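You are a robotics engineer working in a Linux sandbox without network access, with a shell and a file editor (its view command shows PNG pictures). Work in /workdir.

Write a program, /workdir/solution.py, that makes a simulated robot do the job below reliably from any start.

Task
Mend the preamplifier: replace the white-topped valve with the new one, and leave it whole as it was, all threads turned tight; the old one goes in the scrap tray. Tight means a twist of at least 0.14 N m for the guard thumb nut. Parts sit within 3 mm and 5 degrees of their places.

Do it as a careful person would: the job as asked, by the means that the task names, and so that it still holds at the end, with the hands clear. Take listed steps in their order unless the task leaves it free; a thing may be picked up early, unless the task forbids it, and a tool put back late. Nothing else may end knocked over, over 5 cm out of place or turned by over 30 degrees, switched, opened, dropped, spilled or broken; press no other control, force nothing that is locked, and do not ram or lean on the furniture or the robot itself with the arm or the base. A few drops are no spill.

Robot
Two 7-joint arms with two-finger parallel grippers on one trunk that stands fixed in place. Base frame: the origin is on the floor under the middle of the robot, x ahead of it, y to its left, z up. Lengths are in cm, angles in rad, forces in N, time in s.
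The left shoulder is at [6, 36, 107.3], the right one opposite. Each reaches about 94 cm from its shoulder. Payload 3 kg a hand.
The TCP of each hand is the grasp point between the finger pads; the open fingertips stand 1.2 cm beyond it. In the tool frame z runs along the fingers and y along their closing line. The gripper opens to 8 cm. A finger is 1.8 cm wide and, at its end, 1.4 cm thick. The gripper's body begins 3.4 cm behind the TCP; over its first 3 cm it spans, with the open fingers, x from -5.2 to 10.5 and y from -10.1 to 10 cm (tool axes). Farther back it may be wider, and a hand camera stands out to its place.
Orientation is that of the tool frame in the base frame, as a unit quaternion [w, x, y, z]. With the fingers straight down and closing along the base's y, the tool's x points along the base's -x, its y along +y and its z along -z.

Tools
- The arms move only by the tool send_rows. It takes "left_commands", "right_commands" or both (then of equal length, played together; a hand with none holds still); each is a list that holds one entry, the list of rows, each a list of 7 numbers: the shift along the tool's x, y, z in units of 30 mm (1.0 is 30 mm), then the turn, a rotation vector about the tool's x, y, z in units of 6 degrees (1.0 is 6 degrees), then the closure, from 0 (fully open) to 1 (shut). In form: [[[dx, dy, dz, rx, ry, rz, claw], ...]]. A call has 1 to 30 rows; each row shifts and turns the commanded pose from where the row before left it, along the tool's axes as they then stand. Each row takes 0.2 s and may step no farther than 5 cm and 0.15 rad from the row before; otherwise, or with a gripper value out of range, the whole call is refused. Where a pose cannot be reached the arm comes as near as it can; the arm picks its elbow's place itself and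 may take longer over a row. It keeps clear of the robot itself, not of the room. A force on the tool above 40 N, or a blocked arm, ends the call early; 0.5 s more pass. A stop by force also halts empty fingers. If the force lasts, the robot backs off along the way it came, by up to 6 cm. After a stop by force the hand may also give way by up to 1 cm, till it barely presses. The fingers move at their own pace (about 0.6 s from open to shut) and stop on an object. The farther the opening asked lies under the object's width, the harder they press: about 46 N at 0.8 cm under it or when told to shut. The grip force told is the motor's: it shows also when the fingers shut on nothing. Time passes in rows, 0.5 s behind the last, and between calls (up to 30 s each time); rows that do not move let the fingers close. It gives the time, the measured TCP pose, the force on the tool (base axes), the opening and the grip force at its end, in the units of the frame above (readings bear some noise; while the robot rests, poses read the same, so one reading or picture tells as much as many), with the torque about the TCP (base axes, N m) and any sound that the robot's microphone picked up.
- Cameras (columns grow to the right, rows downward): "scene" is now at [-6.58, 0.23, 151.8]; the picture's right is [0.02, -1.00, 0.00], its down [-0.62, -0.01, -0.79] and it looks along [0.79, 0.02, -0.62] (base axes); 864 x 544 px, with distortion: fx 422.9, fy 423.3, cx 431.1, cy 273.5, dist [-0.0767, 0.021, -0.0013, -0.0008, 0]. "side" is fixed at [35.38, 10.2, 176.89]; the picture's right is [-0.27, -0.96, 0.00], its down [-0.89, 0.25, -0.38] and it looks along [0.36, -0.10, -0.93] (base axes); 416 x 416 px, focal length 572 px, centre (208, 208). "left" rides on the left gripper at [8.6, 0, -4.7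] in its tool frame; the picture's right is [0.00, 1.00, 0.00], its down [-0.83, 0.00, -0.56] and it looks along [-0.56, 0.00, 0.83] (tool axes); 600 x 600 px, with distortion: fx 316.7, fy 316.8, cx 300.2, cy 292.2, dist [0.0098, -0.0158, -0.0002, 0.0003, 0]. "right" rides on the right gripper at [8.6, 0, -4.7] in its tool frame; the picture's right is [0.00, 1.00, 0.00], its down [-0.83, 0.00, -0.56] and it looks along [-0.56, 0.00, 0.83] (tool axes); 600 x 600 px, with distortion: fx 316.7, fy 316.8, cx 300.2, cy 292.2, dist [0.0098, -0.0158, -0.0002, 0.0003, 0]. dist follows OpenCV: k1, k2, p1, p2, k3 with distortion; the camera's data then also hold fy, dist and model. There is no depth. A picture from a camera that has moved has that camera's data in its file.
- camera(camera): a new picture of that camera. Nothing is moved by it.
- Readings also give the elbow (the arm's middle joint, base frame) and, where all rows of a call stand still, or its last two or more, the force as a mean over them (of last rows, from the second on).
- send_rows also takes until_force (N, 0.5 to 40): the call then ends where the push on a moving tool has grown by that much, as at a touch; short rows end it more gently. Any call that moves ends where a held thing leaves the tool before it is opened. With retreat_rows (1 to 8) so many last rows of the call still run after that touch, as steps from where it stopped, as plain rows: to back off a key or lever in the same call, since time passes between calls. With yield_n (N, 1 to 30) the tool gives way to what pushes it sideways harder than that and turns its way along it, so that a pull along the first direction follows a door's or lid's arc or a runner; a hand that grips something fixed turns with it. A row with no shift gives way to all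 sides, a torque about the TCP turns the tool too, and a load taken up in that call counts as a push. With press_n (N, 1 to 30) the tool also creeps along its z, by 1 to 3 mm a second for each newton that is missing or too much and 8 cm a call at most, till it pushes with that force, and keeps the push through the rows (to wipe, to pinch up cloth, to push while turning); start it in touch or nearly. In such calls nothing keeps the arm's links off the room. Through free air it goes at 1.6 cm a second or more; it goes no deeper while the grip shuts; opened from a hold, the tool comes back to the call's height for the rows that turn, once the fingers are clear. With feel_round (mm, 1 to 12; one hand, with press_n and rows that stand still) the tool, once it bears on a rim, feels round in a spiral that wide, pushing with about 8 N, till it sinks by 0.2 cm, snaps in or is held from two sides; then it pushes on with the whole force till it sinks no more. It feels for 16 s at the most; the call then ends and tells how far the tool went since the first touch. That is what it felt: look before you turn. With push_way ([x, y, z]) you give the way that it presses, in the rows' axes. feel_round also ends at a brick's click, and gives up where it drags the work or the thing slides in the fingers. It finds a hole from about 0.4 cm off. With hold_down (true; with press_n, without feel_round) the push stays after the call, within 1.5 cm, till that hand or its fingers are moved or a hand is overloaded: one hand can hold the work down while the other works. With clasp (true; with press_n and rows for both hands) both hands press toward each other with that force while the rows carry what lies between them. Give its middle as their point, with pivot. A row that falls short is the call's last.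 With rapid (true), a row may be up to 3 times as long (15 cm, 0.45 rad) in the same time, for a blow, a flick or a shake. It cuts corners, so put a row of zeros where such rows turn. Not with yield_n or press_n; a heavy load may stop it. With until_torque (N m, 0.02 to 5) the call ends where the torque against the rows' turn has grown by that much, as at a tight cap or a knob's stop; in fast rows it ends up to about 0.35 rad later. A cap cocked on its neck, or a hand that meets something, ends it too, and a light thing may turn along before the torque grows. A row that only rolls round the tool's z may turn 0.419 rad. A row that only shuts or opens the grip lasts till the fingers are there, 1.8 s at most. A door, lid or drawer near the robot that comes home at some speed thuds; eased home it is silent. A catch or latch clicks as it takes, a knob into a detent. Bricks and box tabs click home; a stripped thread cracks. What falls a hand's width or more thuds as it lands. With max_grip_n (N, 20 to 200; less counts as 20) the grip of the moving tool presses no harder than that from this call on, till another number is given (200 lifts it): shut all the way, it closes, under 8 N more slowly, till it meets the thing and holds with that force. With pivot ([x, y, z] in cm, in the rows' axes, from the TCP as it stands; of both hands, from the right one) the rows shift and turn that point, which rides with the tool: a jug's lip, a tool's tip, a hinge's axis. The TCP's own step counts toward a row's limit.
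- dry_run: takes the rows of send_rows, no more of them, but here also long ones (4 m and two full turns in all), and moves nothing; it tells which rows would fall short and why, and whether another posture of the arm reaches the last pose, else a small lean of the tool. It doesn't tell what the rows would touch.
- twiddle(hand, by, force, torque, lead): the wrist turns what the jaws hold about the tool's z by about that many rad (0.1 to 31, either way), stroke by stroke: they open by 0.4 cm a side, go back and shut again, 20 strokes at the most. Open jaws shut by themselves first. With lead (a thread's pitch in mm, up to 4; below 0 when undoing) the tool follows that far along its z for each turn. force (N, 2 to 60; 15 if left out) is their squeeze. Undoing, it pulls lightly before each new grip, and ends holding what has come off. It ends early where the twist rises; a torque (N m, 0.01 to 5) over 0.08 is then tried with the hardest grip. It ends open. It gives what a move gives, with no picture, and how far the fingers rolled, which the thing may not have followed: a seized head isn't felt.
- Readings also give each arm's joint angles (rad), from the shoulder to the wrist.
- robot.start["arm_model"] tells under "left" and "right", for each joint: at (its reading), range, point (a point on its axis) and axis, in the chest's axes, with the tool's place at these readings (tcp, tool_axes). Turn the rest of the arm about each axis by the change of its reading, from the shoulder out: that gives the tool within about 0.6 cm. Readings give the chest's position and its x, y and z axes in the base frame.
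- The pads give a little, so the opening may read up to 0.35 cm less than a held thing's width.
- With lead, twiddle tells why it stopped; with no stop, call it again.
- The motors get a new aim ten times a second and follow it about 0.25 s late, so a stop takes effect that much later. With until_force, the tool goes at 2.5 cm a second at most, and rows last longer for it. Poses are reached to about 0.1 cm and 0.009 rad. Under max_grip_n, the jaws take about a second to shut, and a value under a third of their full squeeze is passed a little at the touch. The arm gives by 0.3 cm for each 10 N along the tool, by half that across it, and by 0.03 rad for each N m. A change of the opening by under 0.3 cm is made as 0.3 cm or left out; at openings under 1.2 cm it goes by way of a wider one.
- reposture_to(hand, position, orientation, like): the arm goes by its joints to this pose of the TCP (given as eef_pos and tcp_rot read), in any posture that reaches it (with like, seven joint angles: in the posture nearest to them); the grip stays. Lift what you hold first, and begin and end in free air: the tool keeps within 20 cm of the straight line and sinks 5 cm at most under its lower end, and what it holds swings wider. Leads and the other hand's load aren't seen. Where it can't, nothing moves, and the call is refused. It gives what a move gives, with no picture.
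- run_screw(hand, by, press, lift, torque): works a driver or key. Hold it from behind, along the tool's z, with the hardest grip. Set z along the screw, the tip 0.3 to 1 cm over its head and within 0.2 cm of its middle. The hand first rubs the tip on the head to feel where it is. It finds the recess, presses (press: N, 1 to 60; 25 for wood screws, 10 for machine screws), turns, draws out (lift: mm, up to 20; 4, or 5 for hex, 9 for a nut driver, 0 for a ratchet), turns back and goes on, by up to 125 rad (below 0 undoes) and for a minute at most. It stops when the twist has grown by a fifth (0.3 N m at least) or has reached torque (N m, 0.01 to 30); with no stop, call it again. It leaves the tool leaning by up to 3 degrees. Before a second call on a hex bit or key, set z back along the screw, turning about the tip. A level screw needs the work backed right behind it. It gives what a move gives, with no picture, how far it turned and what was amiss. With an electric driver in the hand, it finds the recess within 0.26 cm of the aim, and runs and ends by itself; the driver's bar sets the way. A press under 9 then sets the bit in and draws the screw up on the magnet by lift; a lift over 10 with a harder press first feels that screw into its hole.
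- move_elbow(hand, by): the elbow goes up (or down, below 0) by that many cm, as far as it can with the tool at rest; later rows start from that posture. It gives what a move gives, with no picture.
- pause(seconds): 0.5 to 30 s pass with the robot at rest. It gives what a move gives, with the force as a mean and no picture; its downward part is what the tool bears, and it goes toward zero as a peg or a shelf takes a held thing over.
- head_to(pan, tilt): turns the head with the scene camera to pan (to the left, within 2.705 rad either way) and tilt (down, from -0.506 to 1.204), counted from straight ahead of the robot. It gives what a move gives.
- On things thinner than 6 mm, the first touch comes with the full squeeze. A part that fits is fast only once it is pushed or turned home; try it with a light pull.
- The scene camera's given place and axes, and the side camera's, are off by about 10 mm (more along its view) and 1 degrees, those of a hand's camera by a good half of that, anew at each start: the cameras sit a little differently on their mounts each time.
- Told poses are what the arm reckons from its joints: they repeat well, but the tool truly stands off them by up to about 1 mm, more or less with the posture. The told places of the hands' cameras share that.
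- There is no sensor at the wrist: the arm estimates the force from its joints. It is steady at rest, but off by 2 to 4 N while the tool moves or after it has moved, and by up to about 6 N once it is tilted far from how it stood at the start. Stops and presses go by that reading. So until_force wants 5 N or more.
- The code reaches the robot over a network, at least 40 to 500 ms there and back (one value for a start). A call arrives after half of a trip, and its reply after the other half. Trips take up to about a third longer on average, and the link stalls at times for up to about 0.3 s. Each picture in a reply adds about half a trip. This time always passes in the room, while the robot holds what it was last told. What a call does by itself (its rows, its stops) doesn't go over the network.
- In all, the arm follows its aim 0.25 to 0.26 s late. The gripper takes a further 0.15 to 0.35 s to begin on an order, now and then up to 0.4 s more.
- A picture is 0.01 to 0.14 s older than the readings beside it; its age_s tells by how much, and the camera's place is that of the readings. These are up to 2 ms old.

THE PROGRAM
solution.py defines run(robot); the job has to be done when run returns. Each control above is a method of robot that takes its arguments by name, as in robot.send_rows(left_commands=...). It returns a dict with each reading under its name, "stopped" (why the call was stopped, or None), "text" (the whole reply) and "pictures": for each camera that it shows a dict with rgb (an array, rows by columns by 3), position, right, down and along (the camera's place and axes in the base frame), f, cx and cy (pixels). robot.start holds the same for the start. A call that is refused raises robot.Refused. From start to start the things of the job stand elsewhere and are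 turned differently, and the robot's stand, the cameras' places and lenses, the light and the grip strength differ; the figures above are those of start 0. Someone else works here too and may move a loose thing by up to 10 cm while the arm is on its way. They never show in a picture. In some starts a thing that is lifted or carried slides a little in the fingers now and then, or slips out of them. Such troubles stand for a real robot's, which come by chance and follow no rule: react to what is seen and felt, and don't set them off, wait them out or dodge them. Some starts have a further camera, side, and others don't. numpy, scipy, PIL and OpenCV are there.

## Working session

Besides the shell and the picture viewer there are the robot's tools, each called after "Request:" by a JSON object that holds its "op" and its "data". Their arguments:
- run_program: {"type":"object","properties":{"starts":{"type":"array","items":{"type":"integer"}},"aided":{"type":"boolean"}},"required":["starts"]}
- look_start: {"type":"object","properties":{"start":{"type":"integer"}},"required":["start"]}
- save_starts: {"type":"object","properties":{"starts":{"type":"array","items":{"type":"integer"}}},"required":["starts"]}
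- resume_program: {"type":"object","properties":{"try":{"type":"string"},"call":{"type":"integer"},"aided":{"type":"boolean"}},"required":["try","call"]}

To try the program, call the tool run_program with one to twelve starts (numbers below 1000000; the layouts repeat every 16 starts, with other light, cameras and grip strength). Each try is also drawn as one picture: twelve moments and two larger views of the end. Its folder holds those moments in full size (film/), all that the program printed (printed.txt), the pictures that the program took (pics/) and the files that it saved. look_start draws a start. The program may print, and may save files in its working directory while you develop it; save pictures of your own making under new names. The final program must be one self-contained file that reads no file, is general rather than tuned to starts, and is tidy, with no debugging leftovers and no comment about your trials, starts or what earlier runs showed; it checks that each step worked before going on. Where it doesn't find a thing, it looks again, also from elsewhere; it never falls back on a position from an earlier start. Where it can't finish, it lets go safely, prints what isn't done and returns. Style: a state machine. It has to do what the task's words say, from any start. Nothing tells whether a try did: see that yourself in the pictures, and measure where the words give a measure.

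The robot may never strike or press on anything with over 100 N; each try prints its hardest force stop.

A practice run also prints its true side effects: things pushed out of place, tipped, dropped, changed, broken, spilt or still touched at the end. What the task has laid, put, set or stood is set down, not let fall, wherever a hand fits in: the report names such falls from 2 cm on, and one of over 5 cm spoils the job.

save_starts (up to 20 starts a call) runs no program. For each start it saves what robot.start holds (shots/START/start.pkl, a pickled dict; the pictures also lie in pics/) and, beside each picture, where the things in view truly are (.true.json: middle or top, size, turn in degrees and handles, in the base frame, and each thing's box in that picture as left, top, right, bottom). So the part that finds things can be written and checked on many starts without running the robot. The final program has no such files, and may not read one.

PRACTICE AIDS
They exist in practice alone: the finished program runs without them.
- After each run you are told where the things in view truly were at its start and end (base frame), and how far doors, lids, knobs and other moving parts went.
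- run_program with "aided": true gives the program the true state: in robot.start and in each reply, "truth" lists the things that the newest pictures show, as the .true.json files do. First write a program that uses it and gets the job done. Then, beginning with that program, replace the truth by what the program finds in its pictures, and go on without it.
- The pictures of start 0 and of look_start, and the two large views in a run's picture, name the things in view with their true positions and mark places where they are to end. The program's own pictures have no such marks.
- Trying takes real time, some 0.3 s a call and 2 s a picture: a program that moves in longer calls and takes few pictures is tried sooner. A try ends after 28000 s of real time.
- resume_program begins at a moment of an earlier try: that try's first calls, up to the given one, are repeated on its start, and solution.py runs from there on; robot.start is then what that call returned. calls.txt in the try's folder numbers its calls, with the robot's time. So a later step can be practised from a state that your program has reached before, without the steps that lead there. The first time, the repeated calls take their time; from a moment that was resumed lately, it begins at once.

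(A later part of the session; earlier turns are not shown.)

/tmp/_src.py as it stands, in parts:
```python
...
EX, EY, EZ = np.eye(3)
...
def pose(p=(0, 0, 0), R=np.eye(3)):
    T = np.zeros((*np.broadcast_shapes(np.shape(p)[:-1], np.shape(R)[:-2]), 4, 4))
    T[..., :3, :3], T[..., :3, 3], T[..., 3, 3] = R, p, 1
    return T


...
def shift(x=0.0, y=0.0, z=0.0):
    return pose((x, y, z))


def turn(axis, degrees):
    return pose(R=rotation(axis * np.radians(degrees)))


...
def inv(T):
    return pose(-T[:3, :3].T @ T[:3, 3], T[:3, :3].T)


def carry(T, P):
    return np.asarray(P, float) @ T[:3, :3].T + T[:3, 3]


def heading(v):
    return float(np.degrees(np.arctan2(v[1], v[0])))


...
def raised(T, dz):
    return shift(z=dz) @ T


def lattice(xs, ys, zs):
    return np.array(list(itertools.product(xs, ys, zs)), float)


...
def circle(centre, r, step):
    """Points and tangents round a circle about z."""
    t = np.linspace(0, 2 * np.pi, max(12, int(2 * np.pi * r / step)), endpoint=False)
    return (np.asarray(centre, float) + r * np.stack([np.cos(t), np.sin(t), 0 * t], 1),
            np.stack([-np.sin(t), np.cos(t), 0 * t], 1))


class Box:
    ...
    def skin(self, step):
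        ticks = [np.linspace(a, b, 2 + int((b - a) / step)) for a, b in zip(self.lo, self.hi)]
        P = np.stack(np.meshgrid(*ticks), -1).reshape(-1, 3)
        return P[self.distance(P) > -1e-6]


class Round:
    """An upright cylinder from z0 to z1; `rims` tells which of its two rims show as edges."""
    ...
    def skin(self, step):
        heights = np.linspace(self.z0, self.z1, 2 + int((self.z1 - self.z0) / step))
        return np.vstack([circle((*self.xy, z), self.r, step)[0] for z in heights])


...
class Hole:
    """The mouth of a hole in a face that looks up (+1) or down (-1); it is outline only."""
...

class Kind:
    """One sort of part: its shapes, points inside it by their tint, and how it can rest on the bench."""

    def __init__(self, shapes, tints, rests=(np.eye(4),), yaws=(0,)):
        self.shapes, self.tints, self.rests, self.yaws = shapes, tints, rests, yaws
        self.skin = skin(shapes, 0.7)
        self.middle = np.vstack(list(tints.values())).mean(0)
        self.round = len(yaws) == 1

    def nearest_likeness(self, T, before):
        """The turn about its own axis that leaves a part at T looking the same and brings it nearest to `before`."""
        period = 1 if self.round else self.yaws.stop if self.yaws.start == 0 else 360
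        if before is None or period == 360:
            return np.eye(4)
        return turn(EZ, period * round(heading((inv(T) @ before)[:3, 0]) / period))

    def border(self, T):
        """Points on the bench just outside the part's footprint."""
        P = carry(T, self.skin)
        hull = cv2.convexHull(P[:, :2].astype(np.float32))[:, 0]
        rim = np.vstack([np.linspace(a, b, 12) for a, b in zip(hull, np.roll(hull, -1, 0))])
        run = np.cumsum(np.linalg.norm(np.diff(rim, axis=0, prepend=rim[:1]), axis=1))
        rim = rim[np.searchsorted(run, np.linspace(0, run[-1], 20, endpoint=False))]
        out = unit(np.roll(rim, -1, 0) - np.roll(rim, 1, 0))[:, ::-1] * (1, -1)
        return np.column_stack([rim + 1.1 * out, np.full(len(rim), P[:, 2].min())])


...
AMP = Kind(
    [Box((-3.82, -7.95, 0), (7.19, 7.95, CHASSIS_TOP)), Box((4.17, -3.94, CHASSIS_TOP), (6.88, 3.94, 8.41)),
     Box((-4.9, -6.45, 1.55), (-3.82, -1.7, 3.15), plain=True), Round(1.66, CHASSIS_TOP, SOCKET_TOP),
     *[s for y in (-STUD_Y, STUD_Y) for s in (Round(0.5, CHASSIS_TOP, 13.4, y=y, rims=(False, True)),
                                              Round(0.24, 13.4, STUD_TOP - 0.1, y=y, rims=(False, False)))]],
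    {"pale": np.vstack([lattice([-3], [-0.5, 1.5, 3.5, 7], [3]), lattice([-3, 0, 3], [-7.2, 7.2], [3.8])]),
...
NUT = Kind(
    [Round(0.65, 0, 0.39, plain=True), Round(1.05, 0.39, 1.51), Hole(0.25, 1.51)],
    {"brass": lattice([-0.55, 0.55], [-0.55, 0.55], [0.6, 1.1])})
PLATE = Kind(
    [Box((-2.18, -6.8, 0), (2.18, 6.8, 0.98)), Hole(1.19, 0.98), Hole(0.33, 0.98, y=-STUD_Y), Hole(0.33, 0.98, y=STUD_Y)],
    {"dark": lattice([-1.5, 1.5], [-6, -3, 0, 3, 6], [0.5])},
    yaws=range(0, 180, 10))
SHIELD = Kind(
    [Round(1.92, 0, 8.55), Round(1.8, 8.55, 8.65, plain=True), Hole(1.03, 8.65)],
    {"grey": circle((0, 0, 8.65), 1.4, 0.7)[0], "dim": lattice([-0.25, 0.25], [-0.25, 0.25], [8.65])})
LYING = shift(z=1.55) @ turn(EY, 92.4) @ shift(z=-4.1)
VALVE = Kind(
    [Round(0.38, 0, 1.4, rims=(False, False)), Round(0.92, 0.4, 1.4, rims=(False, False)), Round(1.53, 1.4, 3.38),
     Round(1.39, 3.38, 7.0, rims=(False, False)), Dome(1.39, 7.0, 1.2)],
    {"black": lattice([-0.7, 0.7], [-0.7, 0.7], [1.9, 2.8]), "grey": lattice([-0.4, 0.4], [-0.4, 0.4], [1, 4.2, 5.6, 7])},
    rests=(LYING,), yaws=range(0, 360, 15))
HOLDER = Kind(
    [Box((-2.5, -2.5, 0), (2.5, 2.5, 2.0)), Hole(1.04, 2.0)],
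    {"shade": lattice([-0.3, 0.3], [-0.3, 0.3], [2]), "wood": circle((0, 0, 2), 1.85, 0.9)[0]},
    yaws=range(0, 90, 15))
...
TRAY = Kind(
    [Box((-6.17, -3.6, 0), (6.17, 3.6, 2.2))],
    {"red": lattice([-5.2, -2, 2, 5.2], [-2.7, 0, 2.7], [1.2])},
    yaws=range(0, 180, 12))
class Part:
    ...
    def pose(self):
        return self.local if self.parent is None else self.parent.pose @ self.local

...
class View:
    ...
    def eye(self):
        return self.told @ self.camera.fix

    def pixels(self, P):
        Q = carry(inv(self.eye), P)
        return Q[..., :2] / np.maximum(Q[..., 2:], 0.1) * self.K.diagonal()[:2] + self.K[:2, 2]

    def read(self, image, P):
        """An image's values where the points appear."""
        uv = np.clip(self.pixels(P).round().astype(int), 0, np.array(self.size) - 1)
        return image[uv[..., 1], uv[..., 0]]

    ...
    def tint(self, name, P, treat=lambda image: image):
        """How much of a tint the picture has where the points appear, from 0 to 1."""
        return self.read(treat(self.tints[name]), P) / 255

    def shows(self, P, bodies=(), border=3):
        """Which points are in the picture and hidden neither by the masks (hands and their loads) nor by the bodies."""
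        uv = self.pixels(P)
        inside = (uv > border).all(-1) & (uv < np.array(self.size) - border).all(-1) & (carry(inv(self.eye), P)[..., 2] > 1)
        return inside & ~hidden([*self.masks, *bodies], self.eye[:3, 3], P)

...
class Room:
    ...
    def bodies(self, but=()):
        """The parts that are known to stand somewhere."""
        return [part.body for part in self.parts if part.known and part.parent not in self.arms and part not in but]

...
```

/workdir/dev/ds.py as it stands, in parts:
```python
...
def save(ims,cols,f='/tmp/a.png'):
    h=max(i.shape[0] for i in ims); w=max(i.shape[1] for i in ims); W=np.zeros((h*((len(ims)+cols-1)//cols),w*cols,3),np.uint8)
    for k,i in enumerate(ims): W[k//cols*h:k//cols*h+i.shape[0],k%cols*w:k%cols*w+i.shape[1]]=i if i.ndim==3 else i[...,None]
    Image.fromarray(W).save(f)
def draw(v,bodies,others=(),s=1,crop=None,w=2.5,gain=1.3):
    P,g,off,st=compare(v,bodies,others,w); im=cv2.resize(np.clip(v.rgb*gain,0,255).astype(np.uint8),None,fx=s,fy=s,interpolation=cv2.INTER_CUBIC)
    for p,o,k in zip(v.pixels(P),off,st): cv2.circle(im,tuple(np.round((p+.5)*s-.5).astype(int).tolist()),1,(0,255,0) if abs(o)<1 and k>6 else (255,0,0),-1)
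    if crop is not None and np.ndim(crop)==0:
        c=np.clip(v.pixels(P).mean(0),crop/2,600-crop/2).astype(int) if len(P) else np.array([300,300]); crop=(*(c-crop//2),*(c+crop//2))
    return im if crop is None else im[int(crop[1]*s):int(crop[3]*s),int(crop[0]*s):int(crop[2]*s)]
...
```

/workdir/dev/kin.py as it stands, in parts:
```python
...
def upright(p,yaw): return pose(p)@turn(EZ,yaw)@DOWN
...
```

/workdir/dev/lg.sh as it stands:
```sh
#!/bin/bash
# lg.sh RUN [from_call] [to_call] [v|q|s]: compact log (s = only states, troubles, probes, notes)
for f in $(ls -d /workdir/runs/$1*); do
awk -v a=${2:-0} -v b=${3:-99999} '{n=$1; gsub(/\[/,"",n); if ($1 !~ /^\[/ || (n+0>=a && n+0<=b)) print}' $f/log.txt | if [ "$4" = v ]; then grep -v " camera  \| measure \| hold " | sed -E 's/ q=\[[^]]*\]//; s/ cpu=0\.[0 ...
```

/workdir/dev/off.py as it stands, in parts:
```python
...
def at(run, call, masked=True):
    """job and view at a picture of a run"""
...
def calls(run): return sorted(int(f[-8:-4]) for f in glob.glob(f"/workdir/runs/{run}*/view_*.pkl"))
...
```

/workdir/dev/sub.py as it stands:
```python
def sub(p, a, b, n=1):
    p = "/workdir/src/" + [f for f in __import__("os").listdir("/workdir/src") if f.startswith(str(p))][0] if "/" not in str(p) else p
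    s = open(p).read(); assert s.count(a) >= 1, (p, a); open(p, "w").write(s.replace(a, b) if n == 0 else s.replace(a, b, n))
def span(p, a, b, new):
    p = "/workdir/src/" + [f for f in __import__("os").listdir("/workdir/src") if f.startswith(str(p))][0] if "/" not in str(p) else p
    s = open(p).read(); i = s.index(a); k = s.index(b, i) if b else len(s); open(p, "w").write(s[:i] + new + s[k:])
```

```bash
cd /workdir; grep -n "TROUBLE" runs/030_start45/log.txt runs/030_start52/log.txt runs/030_start51/log.txt | head -20; n=$(grep "TROUBLE" runs/030_start52/log.txt | head -1 | sed -E 's/^\[([0-9]+).*/\1/'); W=200 dev/lg.sh 030_start52 $((n-7)) $((n+8)) v; cat dev/ds.py
```

```text
runs/030_start45/log.txt:159:[109 622s] TROUBLE LIFT_PLATE: the place for the guard plate is not free
runs/030_start52/log.txt:169:[118 603s] TROUBLE LIFT_PLATE: the guard plate does not come down to its place
runs/030_start51/log.txt:376:[229 877s] TROUBLE TIGHTEN_NUTS: the left arm was stopped: stopped in row 3 (left hand): the held thing left the tool; the commanded pose is now the measured one
runs/030_start51/log.txt:414:[251 934s] TROUBLE TIGHTEN_NUTS: not where it was: the right nut
runs/030_start51/log.txt:456:[272 988s] TROUBLE TIGHTEN_NUTS: not where it was: the right nut
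runs/030_start51/log.txt:498:[293 1043s] TROUBLE TIGHTEN_NUTS: not where it was: the right nut
runs/030_start51/log.txt:541:[315 1100s] TROUBLE TIGHTEN_NUTS: not where it was: the right nut
runs/030_start51/log.txt:583:[336 1156s] TROUBLE TIGHTEN_NUTS: not where it was: the right nut
runs/030_start51/log.txt:626:[358 1213s] TROUBLE TIGHTEN_NUTS: not where it was: the right nut
runs/030_start51/log.txt:668:[379 1268s] TROUBLE TIGHTEN_NUTS: not where it was: the right nut
runs/030_start51/log.txt:711:[401 1326s] TROUBLE TIGHTEN_NUTS: not where it was: the right nut
runs/030_start51/log.txt:753:[422 1384s] TROUBLE TIGHTEN_NUTS: not where it was: the right nut
runs/030_start51/log.txt:796:[444 1442s] TROUBLE TIGHTEN_NUTS: not where it was: the right nut
[111 591s] l rows 3 p=[76.1 4.97 98.66] yaw=-89.6 lean=0.3 F=[-1.8 2.5 -2. ] Mz=0.03 gap=4.33
[113 596s] l rows 17 p=[76.27 39.18 85.3 ] yaw=0.6 lean=0.1 F=[-0.4 1.8 -0.4] Mz=0.14 gap=4.33 cpu=1.2
[115 599s] l rows 8 {'until_force': 6.0} p=[76.34 39.18 82.15] yaw=0.5 lean=0.1 F=[-2.2 0.8 -0.5] Mz=0.22 gap=4.29
[116 600s] l rows 11 {'until_force': 6.0} p=[76.39 39.19 81.96] yaw=0.5 lean=0.2 F=[-2.2 1.4 0. ] Mz=0.22 gap=4.29 stopped in row 5: TOUCH
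[117 602s] l rows 10 {'until_force': 6.0} p=[76.43 39.18 81.96] yaw=0.5 lean=0.1 F=[-1.9 1. 0.2] Mz=0.15 gap=4.29 stopped in row 5: TOUCH
[118 603s] l rows 10 {'until_force': 6.0} p=[76.38 39.19 81.95] yaw=0.5 lean=0.1 F=[-1.8 1.3 -0.3] Mz=0.19 gap=4.29 stopped in row 4: TOUCH
[118 603s] TROUBLE LIFT_PLATE: the guard plate does not come down to its place
[119 605s] l rows 5 p=[76.24 39.17 85.3 ] yaw=0.5 lean=0.0 F=[-0.6 1. 0.5] Mz=-0.07 gap=4.29
[120 607s] l rows 2 p=[76.32 39.18 85.36] yaw=0.5 lean=0.1 F=[-0.2 1.7 -0.4] Mz=-0.04 gap=4.29
[121 607s] SLIDE guard plate move=[0. 0. 0.56] belief ERR [ 0.05 -0.02 -0.61] yaw 90.5/1.0 tilt 0.1/0
[122 609s] l rows 7 {'until_force': 6.0} p=[76.33 39.24 82.54] yaw=0.2 lean=0.3 F=[-1.5 1.7 -0.3] Mz=0.06 gap=4.29
[123 612s] l rows 10 {'until_force': 6.0} p=[76.37 39.25 81.94] yaw=0.7 lean=0.0 F=[-1.7 2.3 -0.2] Mz=0.21 gap=4.29 stopped in row 9: TOUCH
[123 612s] let go guard plate [76.4 39.25 80.04] [76.4 39.25 80.01]
[124 612s] l rows 1 p=[76.37 39.25 81.94] yaw=0.7 lean=0.0 F=[-1.4 2.6 0.1] Mz=0.21 gap=6.19
[125 614s] l rows 5 p=[76.31 39.18 85.91] yaw=0.7 lean=0.0 F=[ 0.3 1.9 -0.4] Mz=0.08 gap=6.19
[126 616s] l rows 8 p=[63.09 27.4 99.91] yaw=-0.2 lean=9.8 F=[-0.9 1.3 -1.1] Mz=0.02 gap=6.19
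# dataset access (dev only)
import glob,json,os
from PIL import Image
np.set_printoptions(suppress=True,precision=2,linewidth=170)
def edges_near(v,uv,n,w): return nearest_edges(slopes(v,uv,n,w)) if len(uv) else (np.zeros(0),np.zeros(0))
def compare(v,bodies,others,w):
    P,uv,n,g=outline(v,bodies,others); return (P,g,*edges_near(v,uv,n,w))
def pic(path):
    path=path.replace('.png','').replace('.json','')
    d=json.load(open(path+'.json')); d['rgb']=np.array(Image.open(path+'.png').convert('RGB')); return d
class Cam:
    def __init__(s): s.fix=np.eye(4)
def survey(n):
    d=glob.glob(f'/workdir/runs/01[678]_start{n}')[0]; D=json.load(open(d+'/data.json'))
    fs=sorted(f for f in glob.glob(d+'/pics/*.png') if '/000_' not in f); cams={'left':Camera(),'right':Camera()}; out={}
    for f,(tag,h,T,gap) in zip(fs,D['log']):
        out.setdefault(tag+(h[0] if tag=='cal' else ''),[]).append(View(pic(f),cams[h],np.array(T),gap))
    return out,D['seen'],cams
def save(ims,cols,f='/tmp/a.png'):
    h=max(i.shape[0] for i in ims); w=max(i.shape[1] for i in ims); W=np.zeros((h*((len(ims)+cols-1)//cols),w*cols,3),np.uint8)
    for k,i in enumerate(ims): W[k//cols*h:k//cols*h+i.shape[0],k%cols*w:k%cols*w+i.shape[1]]=i if i.ndim==3 else i[...,None]
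    Image.fromarray(W).save(f)
def draw(v,bodies,others=(),s=1,crop=None,w=2.5,gain=1.3):
    P,g,off,st=compare(v,bodies,others,w); im=cv2.resize(np.clip(v.rgb*gain,0,255).astype(np.uint8),None,fx=s,fy=s,interpolation=cv2.INTER_CUBIC)
    for p,o,k in zip(v.pixels(P),off,st): cv2.circle(im,tuple(np.round((p+.5)*s-.5).astype(int).tolist()),1,(0,255,0) if abs(o)<1 and k>6 else (255,0,0),-1)
    if crop is not None and np.ndim(crop)==0:
        c=np.clip(v.pixels(P).mean(0),crop/2,600-crop/2).astype(int) if len(P) else np.array([300,300]); crop=(*(c-crop//2),*(c+crop//2))
    return im if crop is None else im[int(crop[1]*s):int(crop[3]*s),int(crop[0]*s):int(crop[2]*s)]
def dimfit(cases,par,free,widths=(3,2,2),damp=5):
    """cases: [(view, par->bodies, others)]; numeric fit of shape parameters"""
    for w in widths:
        Js=[];rs=[];ws=[]
        for v,f,others in cases:
            def pts(p):
                out=[]
                for sh,T in f(p):
                    loc=carry(inv(T),v.eye[:3,3])
                    for s in sh:
                        for P,D in s.outline(loc,.3): out.append((carry(T,P),D@T[:3,:3].T))
                return out
            A=pts(par); P=np.vstack([a[0] for a in A]); D=np.vstack([a[1] for a in A]); ok=v.shows(P,[*f(par),*others],6)
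            if ok.sum()<3: continue
            uv=v.pixels(P[ok]); n=unit(v.pixels(P[ok]+.01*D[ok])-uv)[:,::-1]*(1,-1); off,st=edges_near(v,uv,n,w); J=[]
            for k in free:
                B=pts({**par,k:par[k]+1e-5}); P2=np.vstack([b[0] if a[0].shape==b[0].shape else a[0] for a,b in zip(A,B)])
                J.append(((v.pixels(P2[ok])-uv)*n).sum(1)/1e-5)
            Js.append(np.array(J).T); rs.append(off); ws.append(np.clip((st-4)/10,0,1))
        J=np.vstack(Js);r=np.concatenate(rs);w0=np.concatenate(ws);x=np.zeros(len(free))
        for it in range(8):
            W=w0/(1+((r-J@x)*(1 if it else .4)/max(.45,w/5))**2)**2
            x=np.linalg.solve(J.T@(J*W[:,None])+np.eye(len(free))*damp,J.T@(W*r))
        for k,d in zip(free,x): par[k]+=d
    return np.median(np.abs(r-J@x)[w0>.5])
```

```bash
cd /workdir; export OMP_NUM_THREADS=1; W=200 dev/lg.sh 030_start45 106 109 v; W=200 dev/lg.sh 030_start51 222 252 | head -40; cat > /tmp/t.py <<'E'
exec(open("/workdir/dev/off.py").read())
j, arm, v = at("030_start45", 109)
ims=[np.clip(v.rgb*1.2,0,255).astype(np.uint8), v.tints["wood"]]
cs=[c for c in calls("030_start51") if 229<c<252]
print(cs)
for c in cs[:2]+cs[-2:]:
    j, arm, v = at("030_start51", c); ims.append(np.clip(v.rgb*1.2,0,255).astype(np.uint8))
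save(ims,3)
E
python /tmp/t.py
```

```text
[106 616s] l rows 3 p=[70.98 15.06 98.68] yaw=-90.2 lean=0.2 F=[-0.1 0.6 -1. ] Mz=-0.12 gap=4.32
[108 622s] l rows 18 p=[71.3 52.05 85.12] yaw=-0.3 lean=0.5 F=[-0.1 0.5 0. ] Mz=0.01 gap=4.32 cpu=1.7
[109 622s] TROUBLE LIFT_PLATE: the place for the guard plate is not free
[224 868s] measure right nut sup=0.85 d=[-0.02 -0.01 0. ] ERR [ 0.08 0. -0.02] yaw -14.7/81.0 tilt 0.0/0
[226 871s] measure right nut sup=0.87 d=[0. 0.04 0. ] ERR [ 0.08 0.05 -0.02] yaw -14.7/81.0 tilt 0.0/0
[229 877s] NOTE stopped in row 3: the held thing left the tool
[229 877s] TROUBLE TIGHTEN_NUTS: the left arm was stopped: stopped in row 3 (left hand): the held thing left the tool; the commanded pose is now the measured one
[235 892s] look_below right nut -> None [([76.3, 36.1, 80.7], 167.0, 0), ([72.7, -1.7, 81.0], 55.0, 90)]
[235 892s] measure scrap tray sup=0.53 d=[-0.06 -0.06 0. ] ERR [ 0.34 -0.26 -0.07] yaw 118.4/-61.0 tilt 0.0/0
[235 892s] seek right nut False
[235 892s] seek right nut False
[241 908s] measure scrap tray sup=0.59 d=[0. 0. 0.] ERR [ 0.34 -0.26 -0.07] yaw 118.5/-61.0 tilt 0.0/0
[241 908s] seek right nut False
[241 908s] seek right nut False
[247 923s] measure preamplifier sup=0.65 d=[ 0.09 -0.03 -0. ] 
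[247 923s] measure scrap tray sup=0.61 d=[0.01 0.01 0. ] ERR [ 0.34 -0.25 -0.07] yaw 118.5/-61.0 tilt 0.0/0
[247 923s] seek right nut True [72.67 -1.62 79.93] ERR [-0.03 0.08 -0.32] yaw 0.0/55.0 tilt 0.0/90
[247 923s] STATE TIGHTEN_NUTS
[247 923s] choose right nut ('left', array([0. , 0. , 1.6]), array([ 0., 0., -1.]))
[251 934s] measure right nut sup=0.18 d=[-0.17 -0.1 0. ] ERR [-0.2 -0.02 -0.32] yaw 0.0/55.0 tilt 0.0/90
[251 934s] NOT CONFIRMED right nut
[251 934s] seek right nut False
[251 934s] TROUBLE TIGHTEN_NUTS: not where it was: the right nut
[233, 235, 238, 241, 244, 247, 251]
```

View /tmp/a.png

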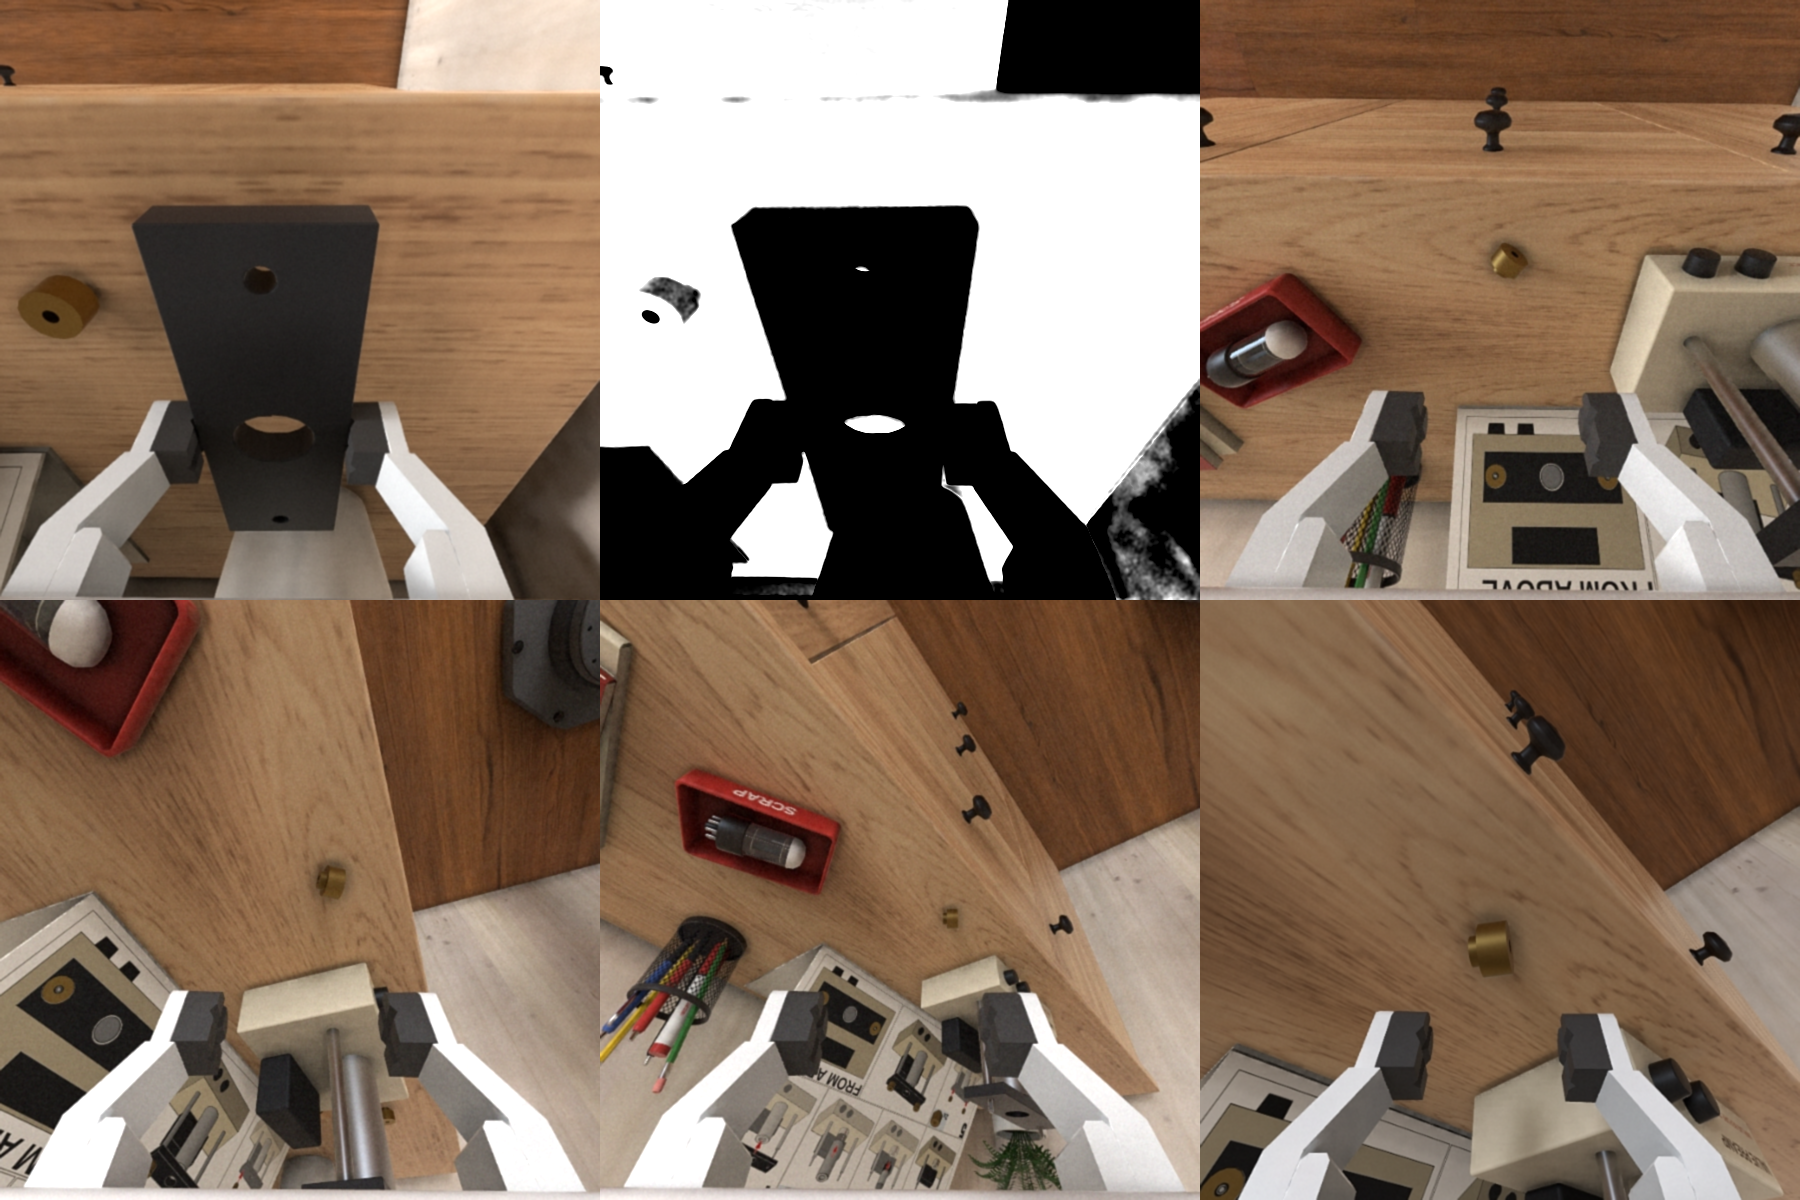

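```bash
cd /workdir; export OMP_NUM_THREADS=1; cat > /tmp/t.py <<'E'
exec(open("/workdir/dev/off.py").read())
j, arm, v = at("030_start45", 109)
part=j.plate; goal=part.pose.copy(); goal[2,3]=j.room.height
under = np.vstack([part.kind.border(goal), carry(goal, part.kind.skin) * (1, 1, 0) + j.room.height * EZ])
ok=v.shows(under, j.room.bodies()); print(len(under), ok.sum(), v.tint("wood", under[ok]).mean(), part.local)
im=np.clip(v.rgb*1.2,0,255).astype(np.uint8)
for p,t in zip(v.pixels(under[ok]), v.tint("wood", under[ok])): cv2.circle(im,tuple(p.round().astype(int).tolist()),2,(0,255,0) if t>.5 else (255,0,0),-1)
save([im, draw(v,[part.body])],2)
E
python /tmp/t.py;  W=200 dev/lg.sh 030_start45 100 112 
```

```text
410 64 0.7282475490196079 [[ 0.    1.    0.   -0.06]
 [ 1.   -0.    0.    0.  ]
 [-0.    0.   -1.    1.33]
 [ 0.    0.    0.    1.  ]]
[101 606s] measure preamplifier sup=0.72 d=[ 0.02 -0.03 0. ] 
[101 606s] measure guard plate sup=0.80 d=[ 0. -0. -0.] ERR [-0.07 -0.03 -0.07] yaw 0.0/-90.0 tilt 0.0/0
[103 609s] measure guard plate sup=0.79 d=[-0. 0.01 0. ] ERR [-0.07 -0.02 -0.07] yaw -0.0/-90.0 tilt 0.0/0
[107 616s] hold guard plate move=[0. 0. 0.] belief ERR [ 0. -0.02 0.06] yaw -0.2/-90.0 tilt 0.2/0
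[109 622s] hold guard plate move=[0. 0. 0.] belief ERR [-0.06 0.04 0.02] yaw 89.7/0.0 tilt 0.5/1
[109 622s] measure right nut sup=0.86 d=[-0.06 0.02 0. ] ERR [-0.13 -0.03 -0.03] yaw -32.0/70.0 tilt 0.0/0
[109 622s] TROUBLE LIFT_PLATE: the place for the guard plate is not free
[111 626s] hold guard plate move=[0. 0. 0.] belief ERR [-0.02 -0.04 0.05] yaw 90.2/0.0 tilt 0.2/0
[111 626s] measure right nut sup=0.86 d=[-0.01 -0.01 0. ] ERR [-0.14 -0.03 -0.03] yaw -32.0/70.0 tilt 0.0/0
```

View /tmp/a.png

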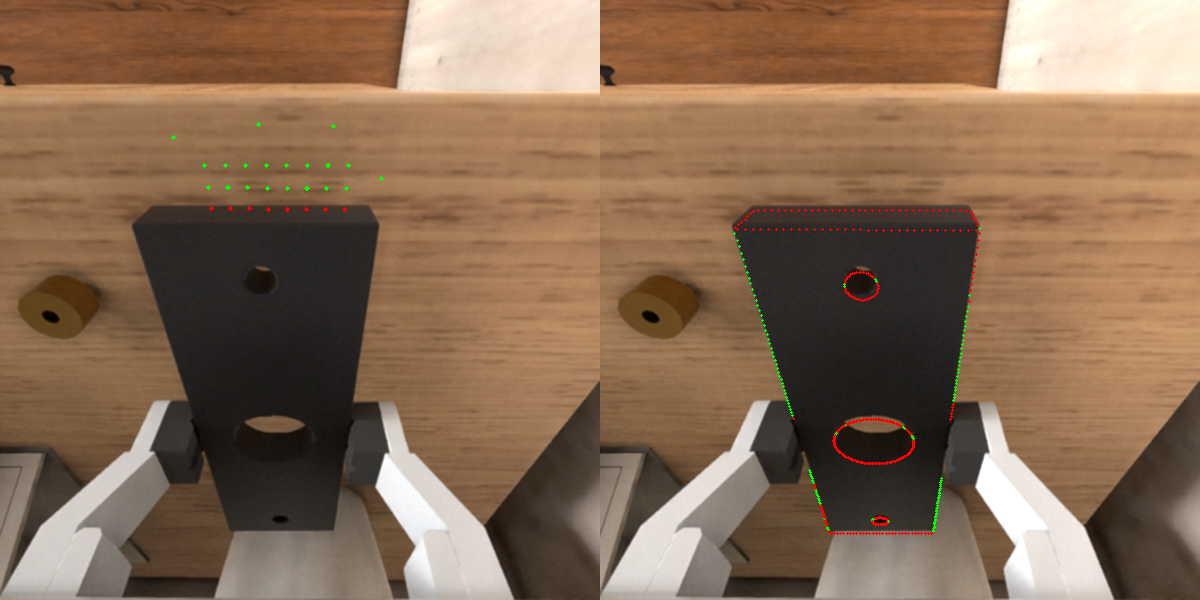

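```bash
cd /workdir; cp -r src /tmp/src_030; cat > /tmp/e.py <<'E'
exec(open("/workdir/dev/sub.py").read())
# ---- parts
span(15, 'class Kind:', '    def border(self, T):', '''def upright(T):
    return abs(T[2, 2]) > 0.7


def resting(T, P):
    """A pose raised or lowered till the lowest of the points that it carries is at height 0."""
    return raised(T, -carry(T, P)[:, 2].min())


class Kind:
    """One sort of part: its shapes, points inside it by their tint, the yaws at which it looks different (none if it is
    round), and the angles about y at which it can rest on the bench, the usual one first."""

    def __init__(self, shapes, tints, yaws=None, lies=(0,)):
        self.shapes, self.tints, self.yaws = shapes, tints, yaws
        self.skin = skin(shapes, 0.7)
        self.middle = np.vstack(list(tints.values())).mean(0)
        self.rests = [resting(turn(EY, lie) @ pose(-self.middle * EZ), self.skin) for lie in lies]

    def spins(self, T):
        """Whether a part at T looks the same at any yaw."""
        return not self.yaws and upright(T)

    def nearest_rest(self, T):
        return min(self.rests, key=lambda rest: abs(rest[2, 2] - T[2, 2]))

    def nearest_likeness(self, T, before):
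        """The turn about its own axis that leaves a part at T looking the same and brings it nearest to `before`."""
        period = 1 if self.spins(T) else self.yaws.stop if self.yaws and self.yaws.start == 0 else 360
        if before is None or period == 360:
            return np.eye(4)
        return turn(EZ, period * round(heading((inv(T) @ before)[:3, 0]) / period))

''')
sub(15, '''Round(1.05, 0.39, 1.51), Hole(0.25, 1.51)],
    {"brass": lattice([-0.55, 0.55], [-0.55, 0.55], [0.6, 1.1])})''', '''Round(1.05, 0.39, 1.51), Hole(0.25, 1.51),
     Hole(0.65, 0, facing=-1), Hole(0.25, 0, facing=-1)],
    {"brass": lattice([-0.55, 0.55], [-0.55, 0.55], [0.6, 1.1])},
    lies=(0, 90, 180))''')
sub(15, '''"dim": lattice([-0.25, 0.25], [-0.25, 0.25], [8.65])})
LYING = shift(z=1.55) @ turn(EY, 92.4) @ shift(z=-4.1)
''', '''"dim": lattice([-0.25, 0.25], [-0.25, 0.25], [8.65])})
''')
sub(15, 'rests=(LYING,), yaws=range(0, 360, 15))', 'yaws=range(0, 360, 15), lies=(92.4,))')
E
cat > /tmp/t.py <<'E'
exec(open("/workdir/dev/off.py").read())
print(VALVE.rests[0], VALVE.middle, carry(VALVE.rests[0], VALVE.skin)[:,2].min())
R=turn(EY, 92.4) @ shift(z=-4.1); print(carry(R, VALVE.skin)[:,2].min(), skin(VALVE.shapes,.1).dot(R[2,:3]).min()+R[2,3])
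for k in (NUT,SHIELD,PLATE,TRAY,AMP,HOLDER): print(k.middle)
E
python /tmp/t.py; grep -n "LYING\|\.round\b\|\.rests\|\.yaws" src/*.py | grep -v "^src/15"
```

```text
[[-0.04  0.    1.   -4.1 ]
 [ 0.    1.    0.    0.  ]
 [-1.    0.   -0.04  1.72]
 [ 0.    0.    0.    1.  ]] [ 0.   -0.    3.75] 0.0397798703479082
-1.5102201296520918 -1.5102201296520918
[0.   0.   0.85]
[-0.    0.    8.65]
[0.  0.  0.5]
[-0.   0.   1.2]
[0.35 0.88 4.41]
[-0.  0.  2.]
src/20_vision.py:35:        uv = np.clip(self.pixels(P).round().astype(int), 0, np.array(self.size) - 1)
src/20_vision.py:71:            cv2.fillConvexPoly(mask, cv2.convexHull(self.pixels(P).round().astype(np.int32)), 0)
src/20_vision.py:216:    for rest in kind.rests:
src/20_vision.py:224:        for yaw in kind.yaws if keep.any() else ():
src/20_vision.py:236:        move, support = fit(views, bodies, F, (0.8, 0.8, 0, 0, 0, 0 if kind.round else 10), others)
src/50_skills.py:143:                            (spread, spread, rise, 0, 0, 0 if part.kind.round else 8 * spread), self.room.bodies(group))
src/50_skills.py:227:        T = part.kind.rests[0]
src/50_skills.py:358:        rest = min(part.kind.rests, key=lambda rest: abs(rest[2, 2] - part.pose[2, 2]))
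```

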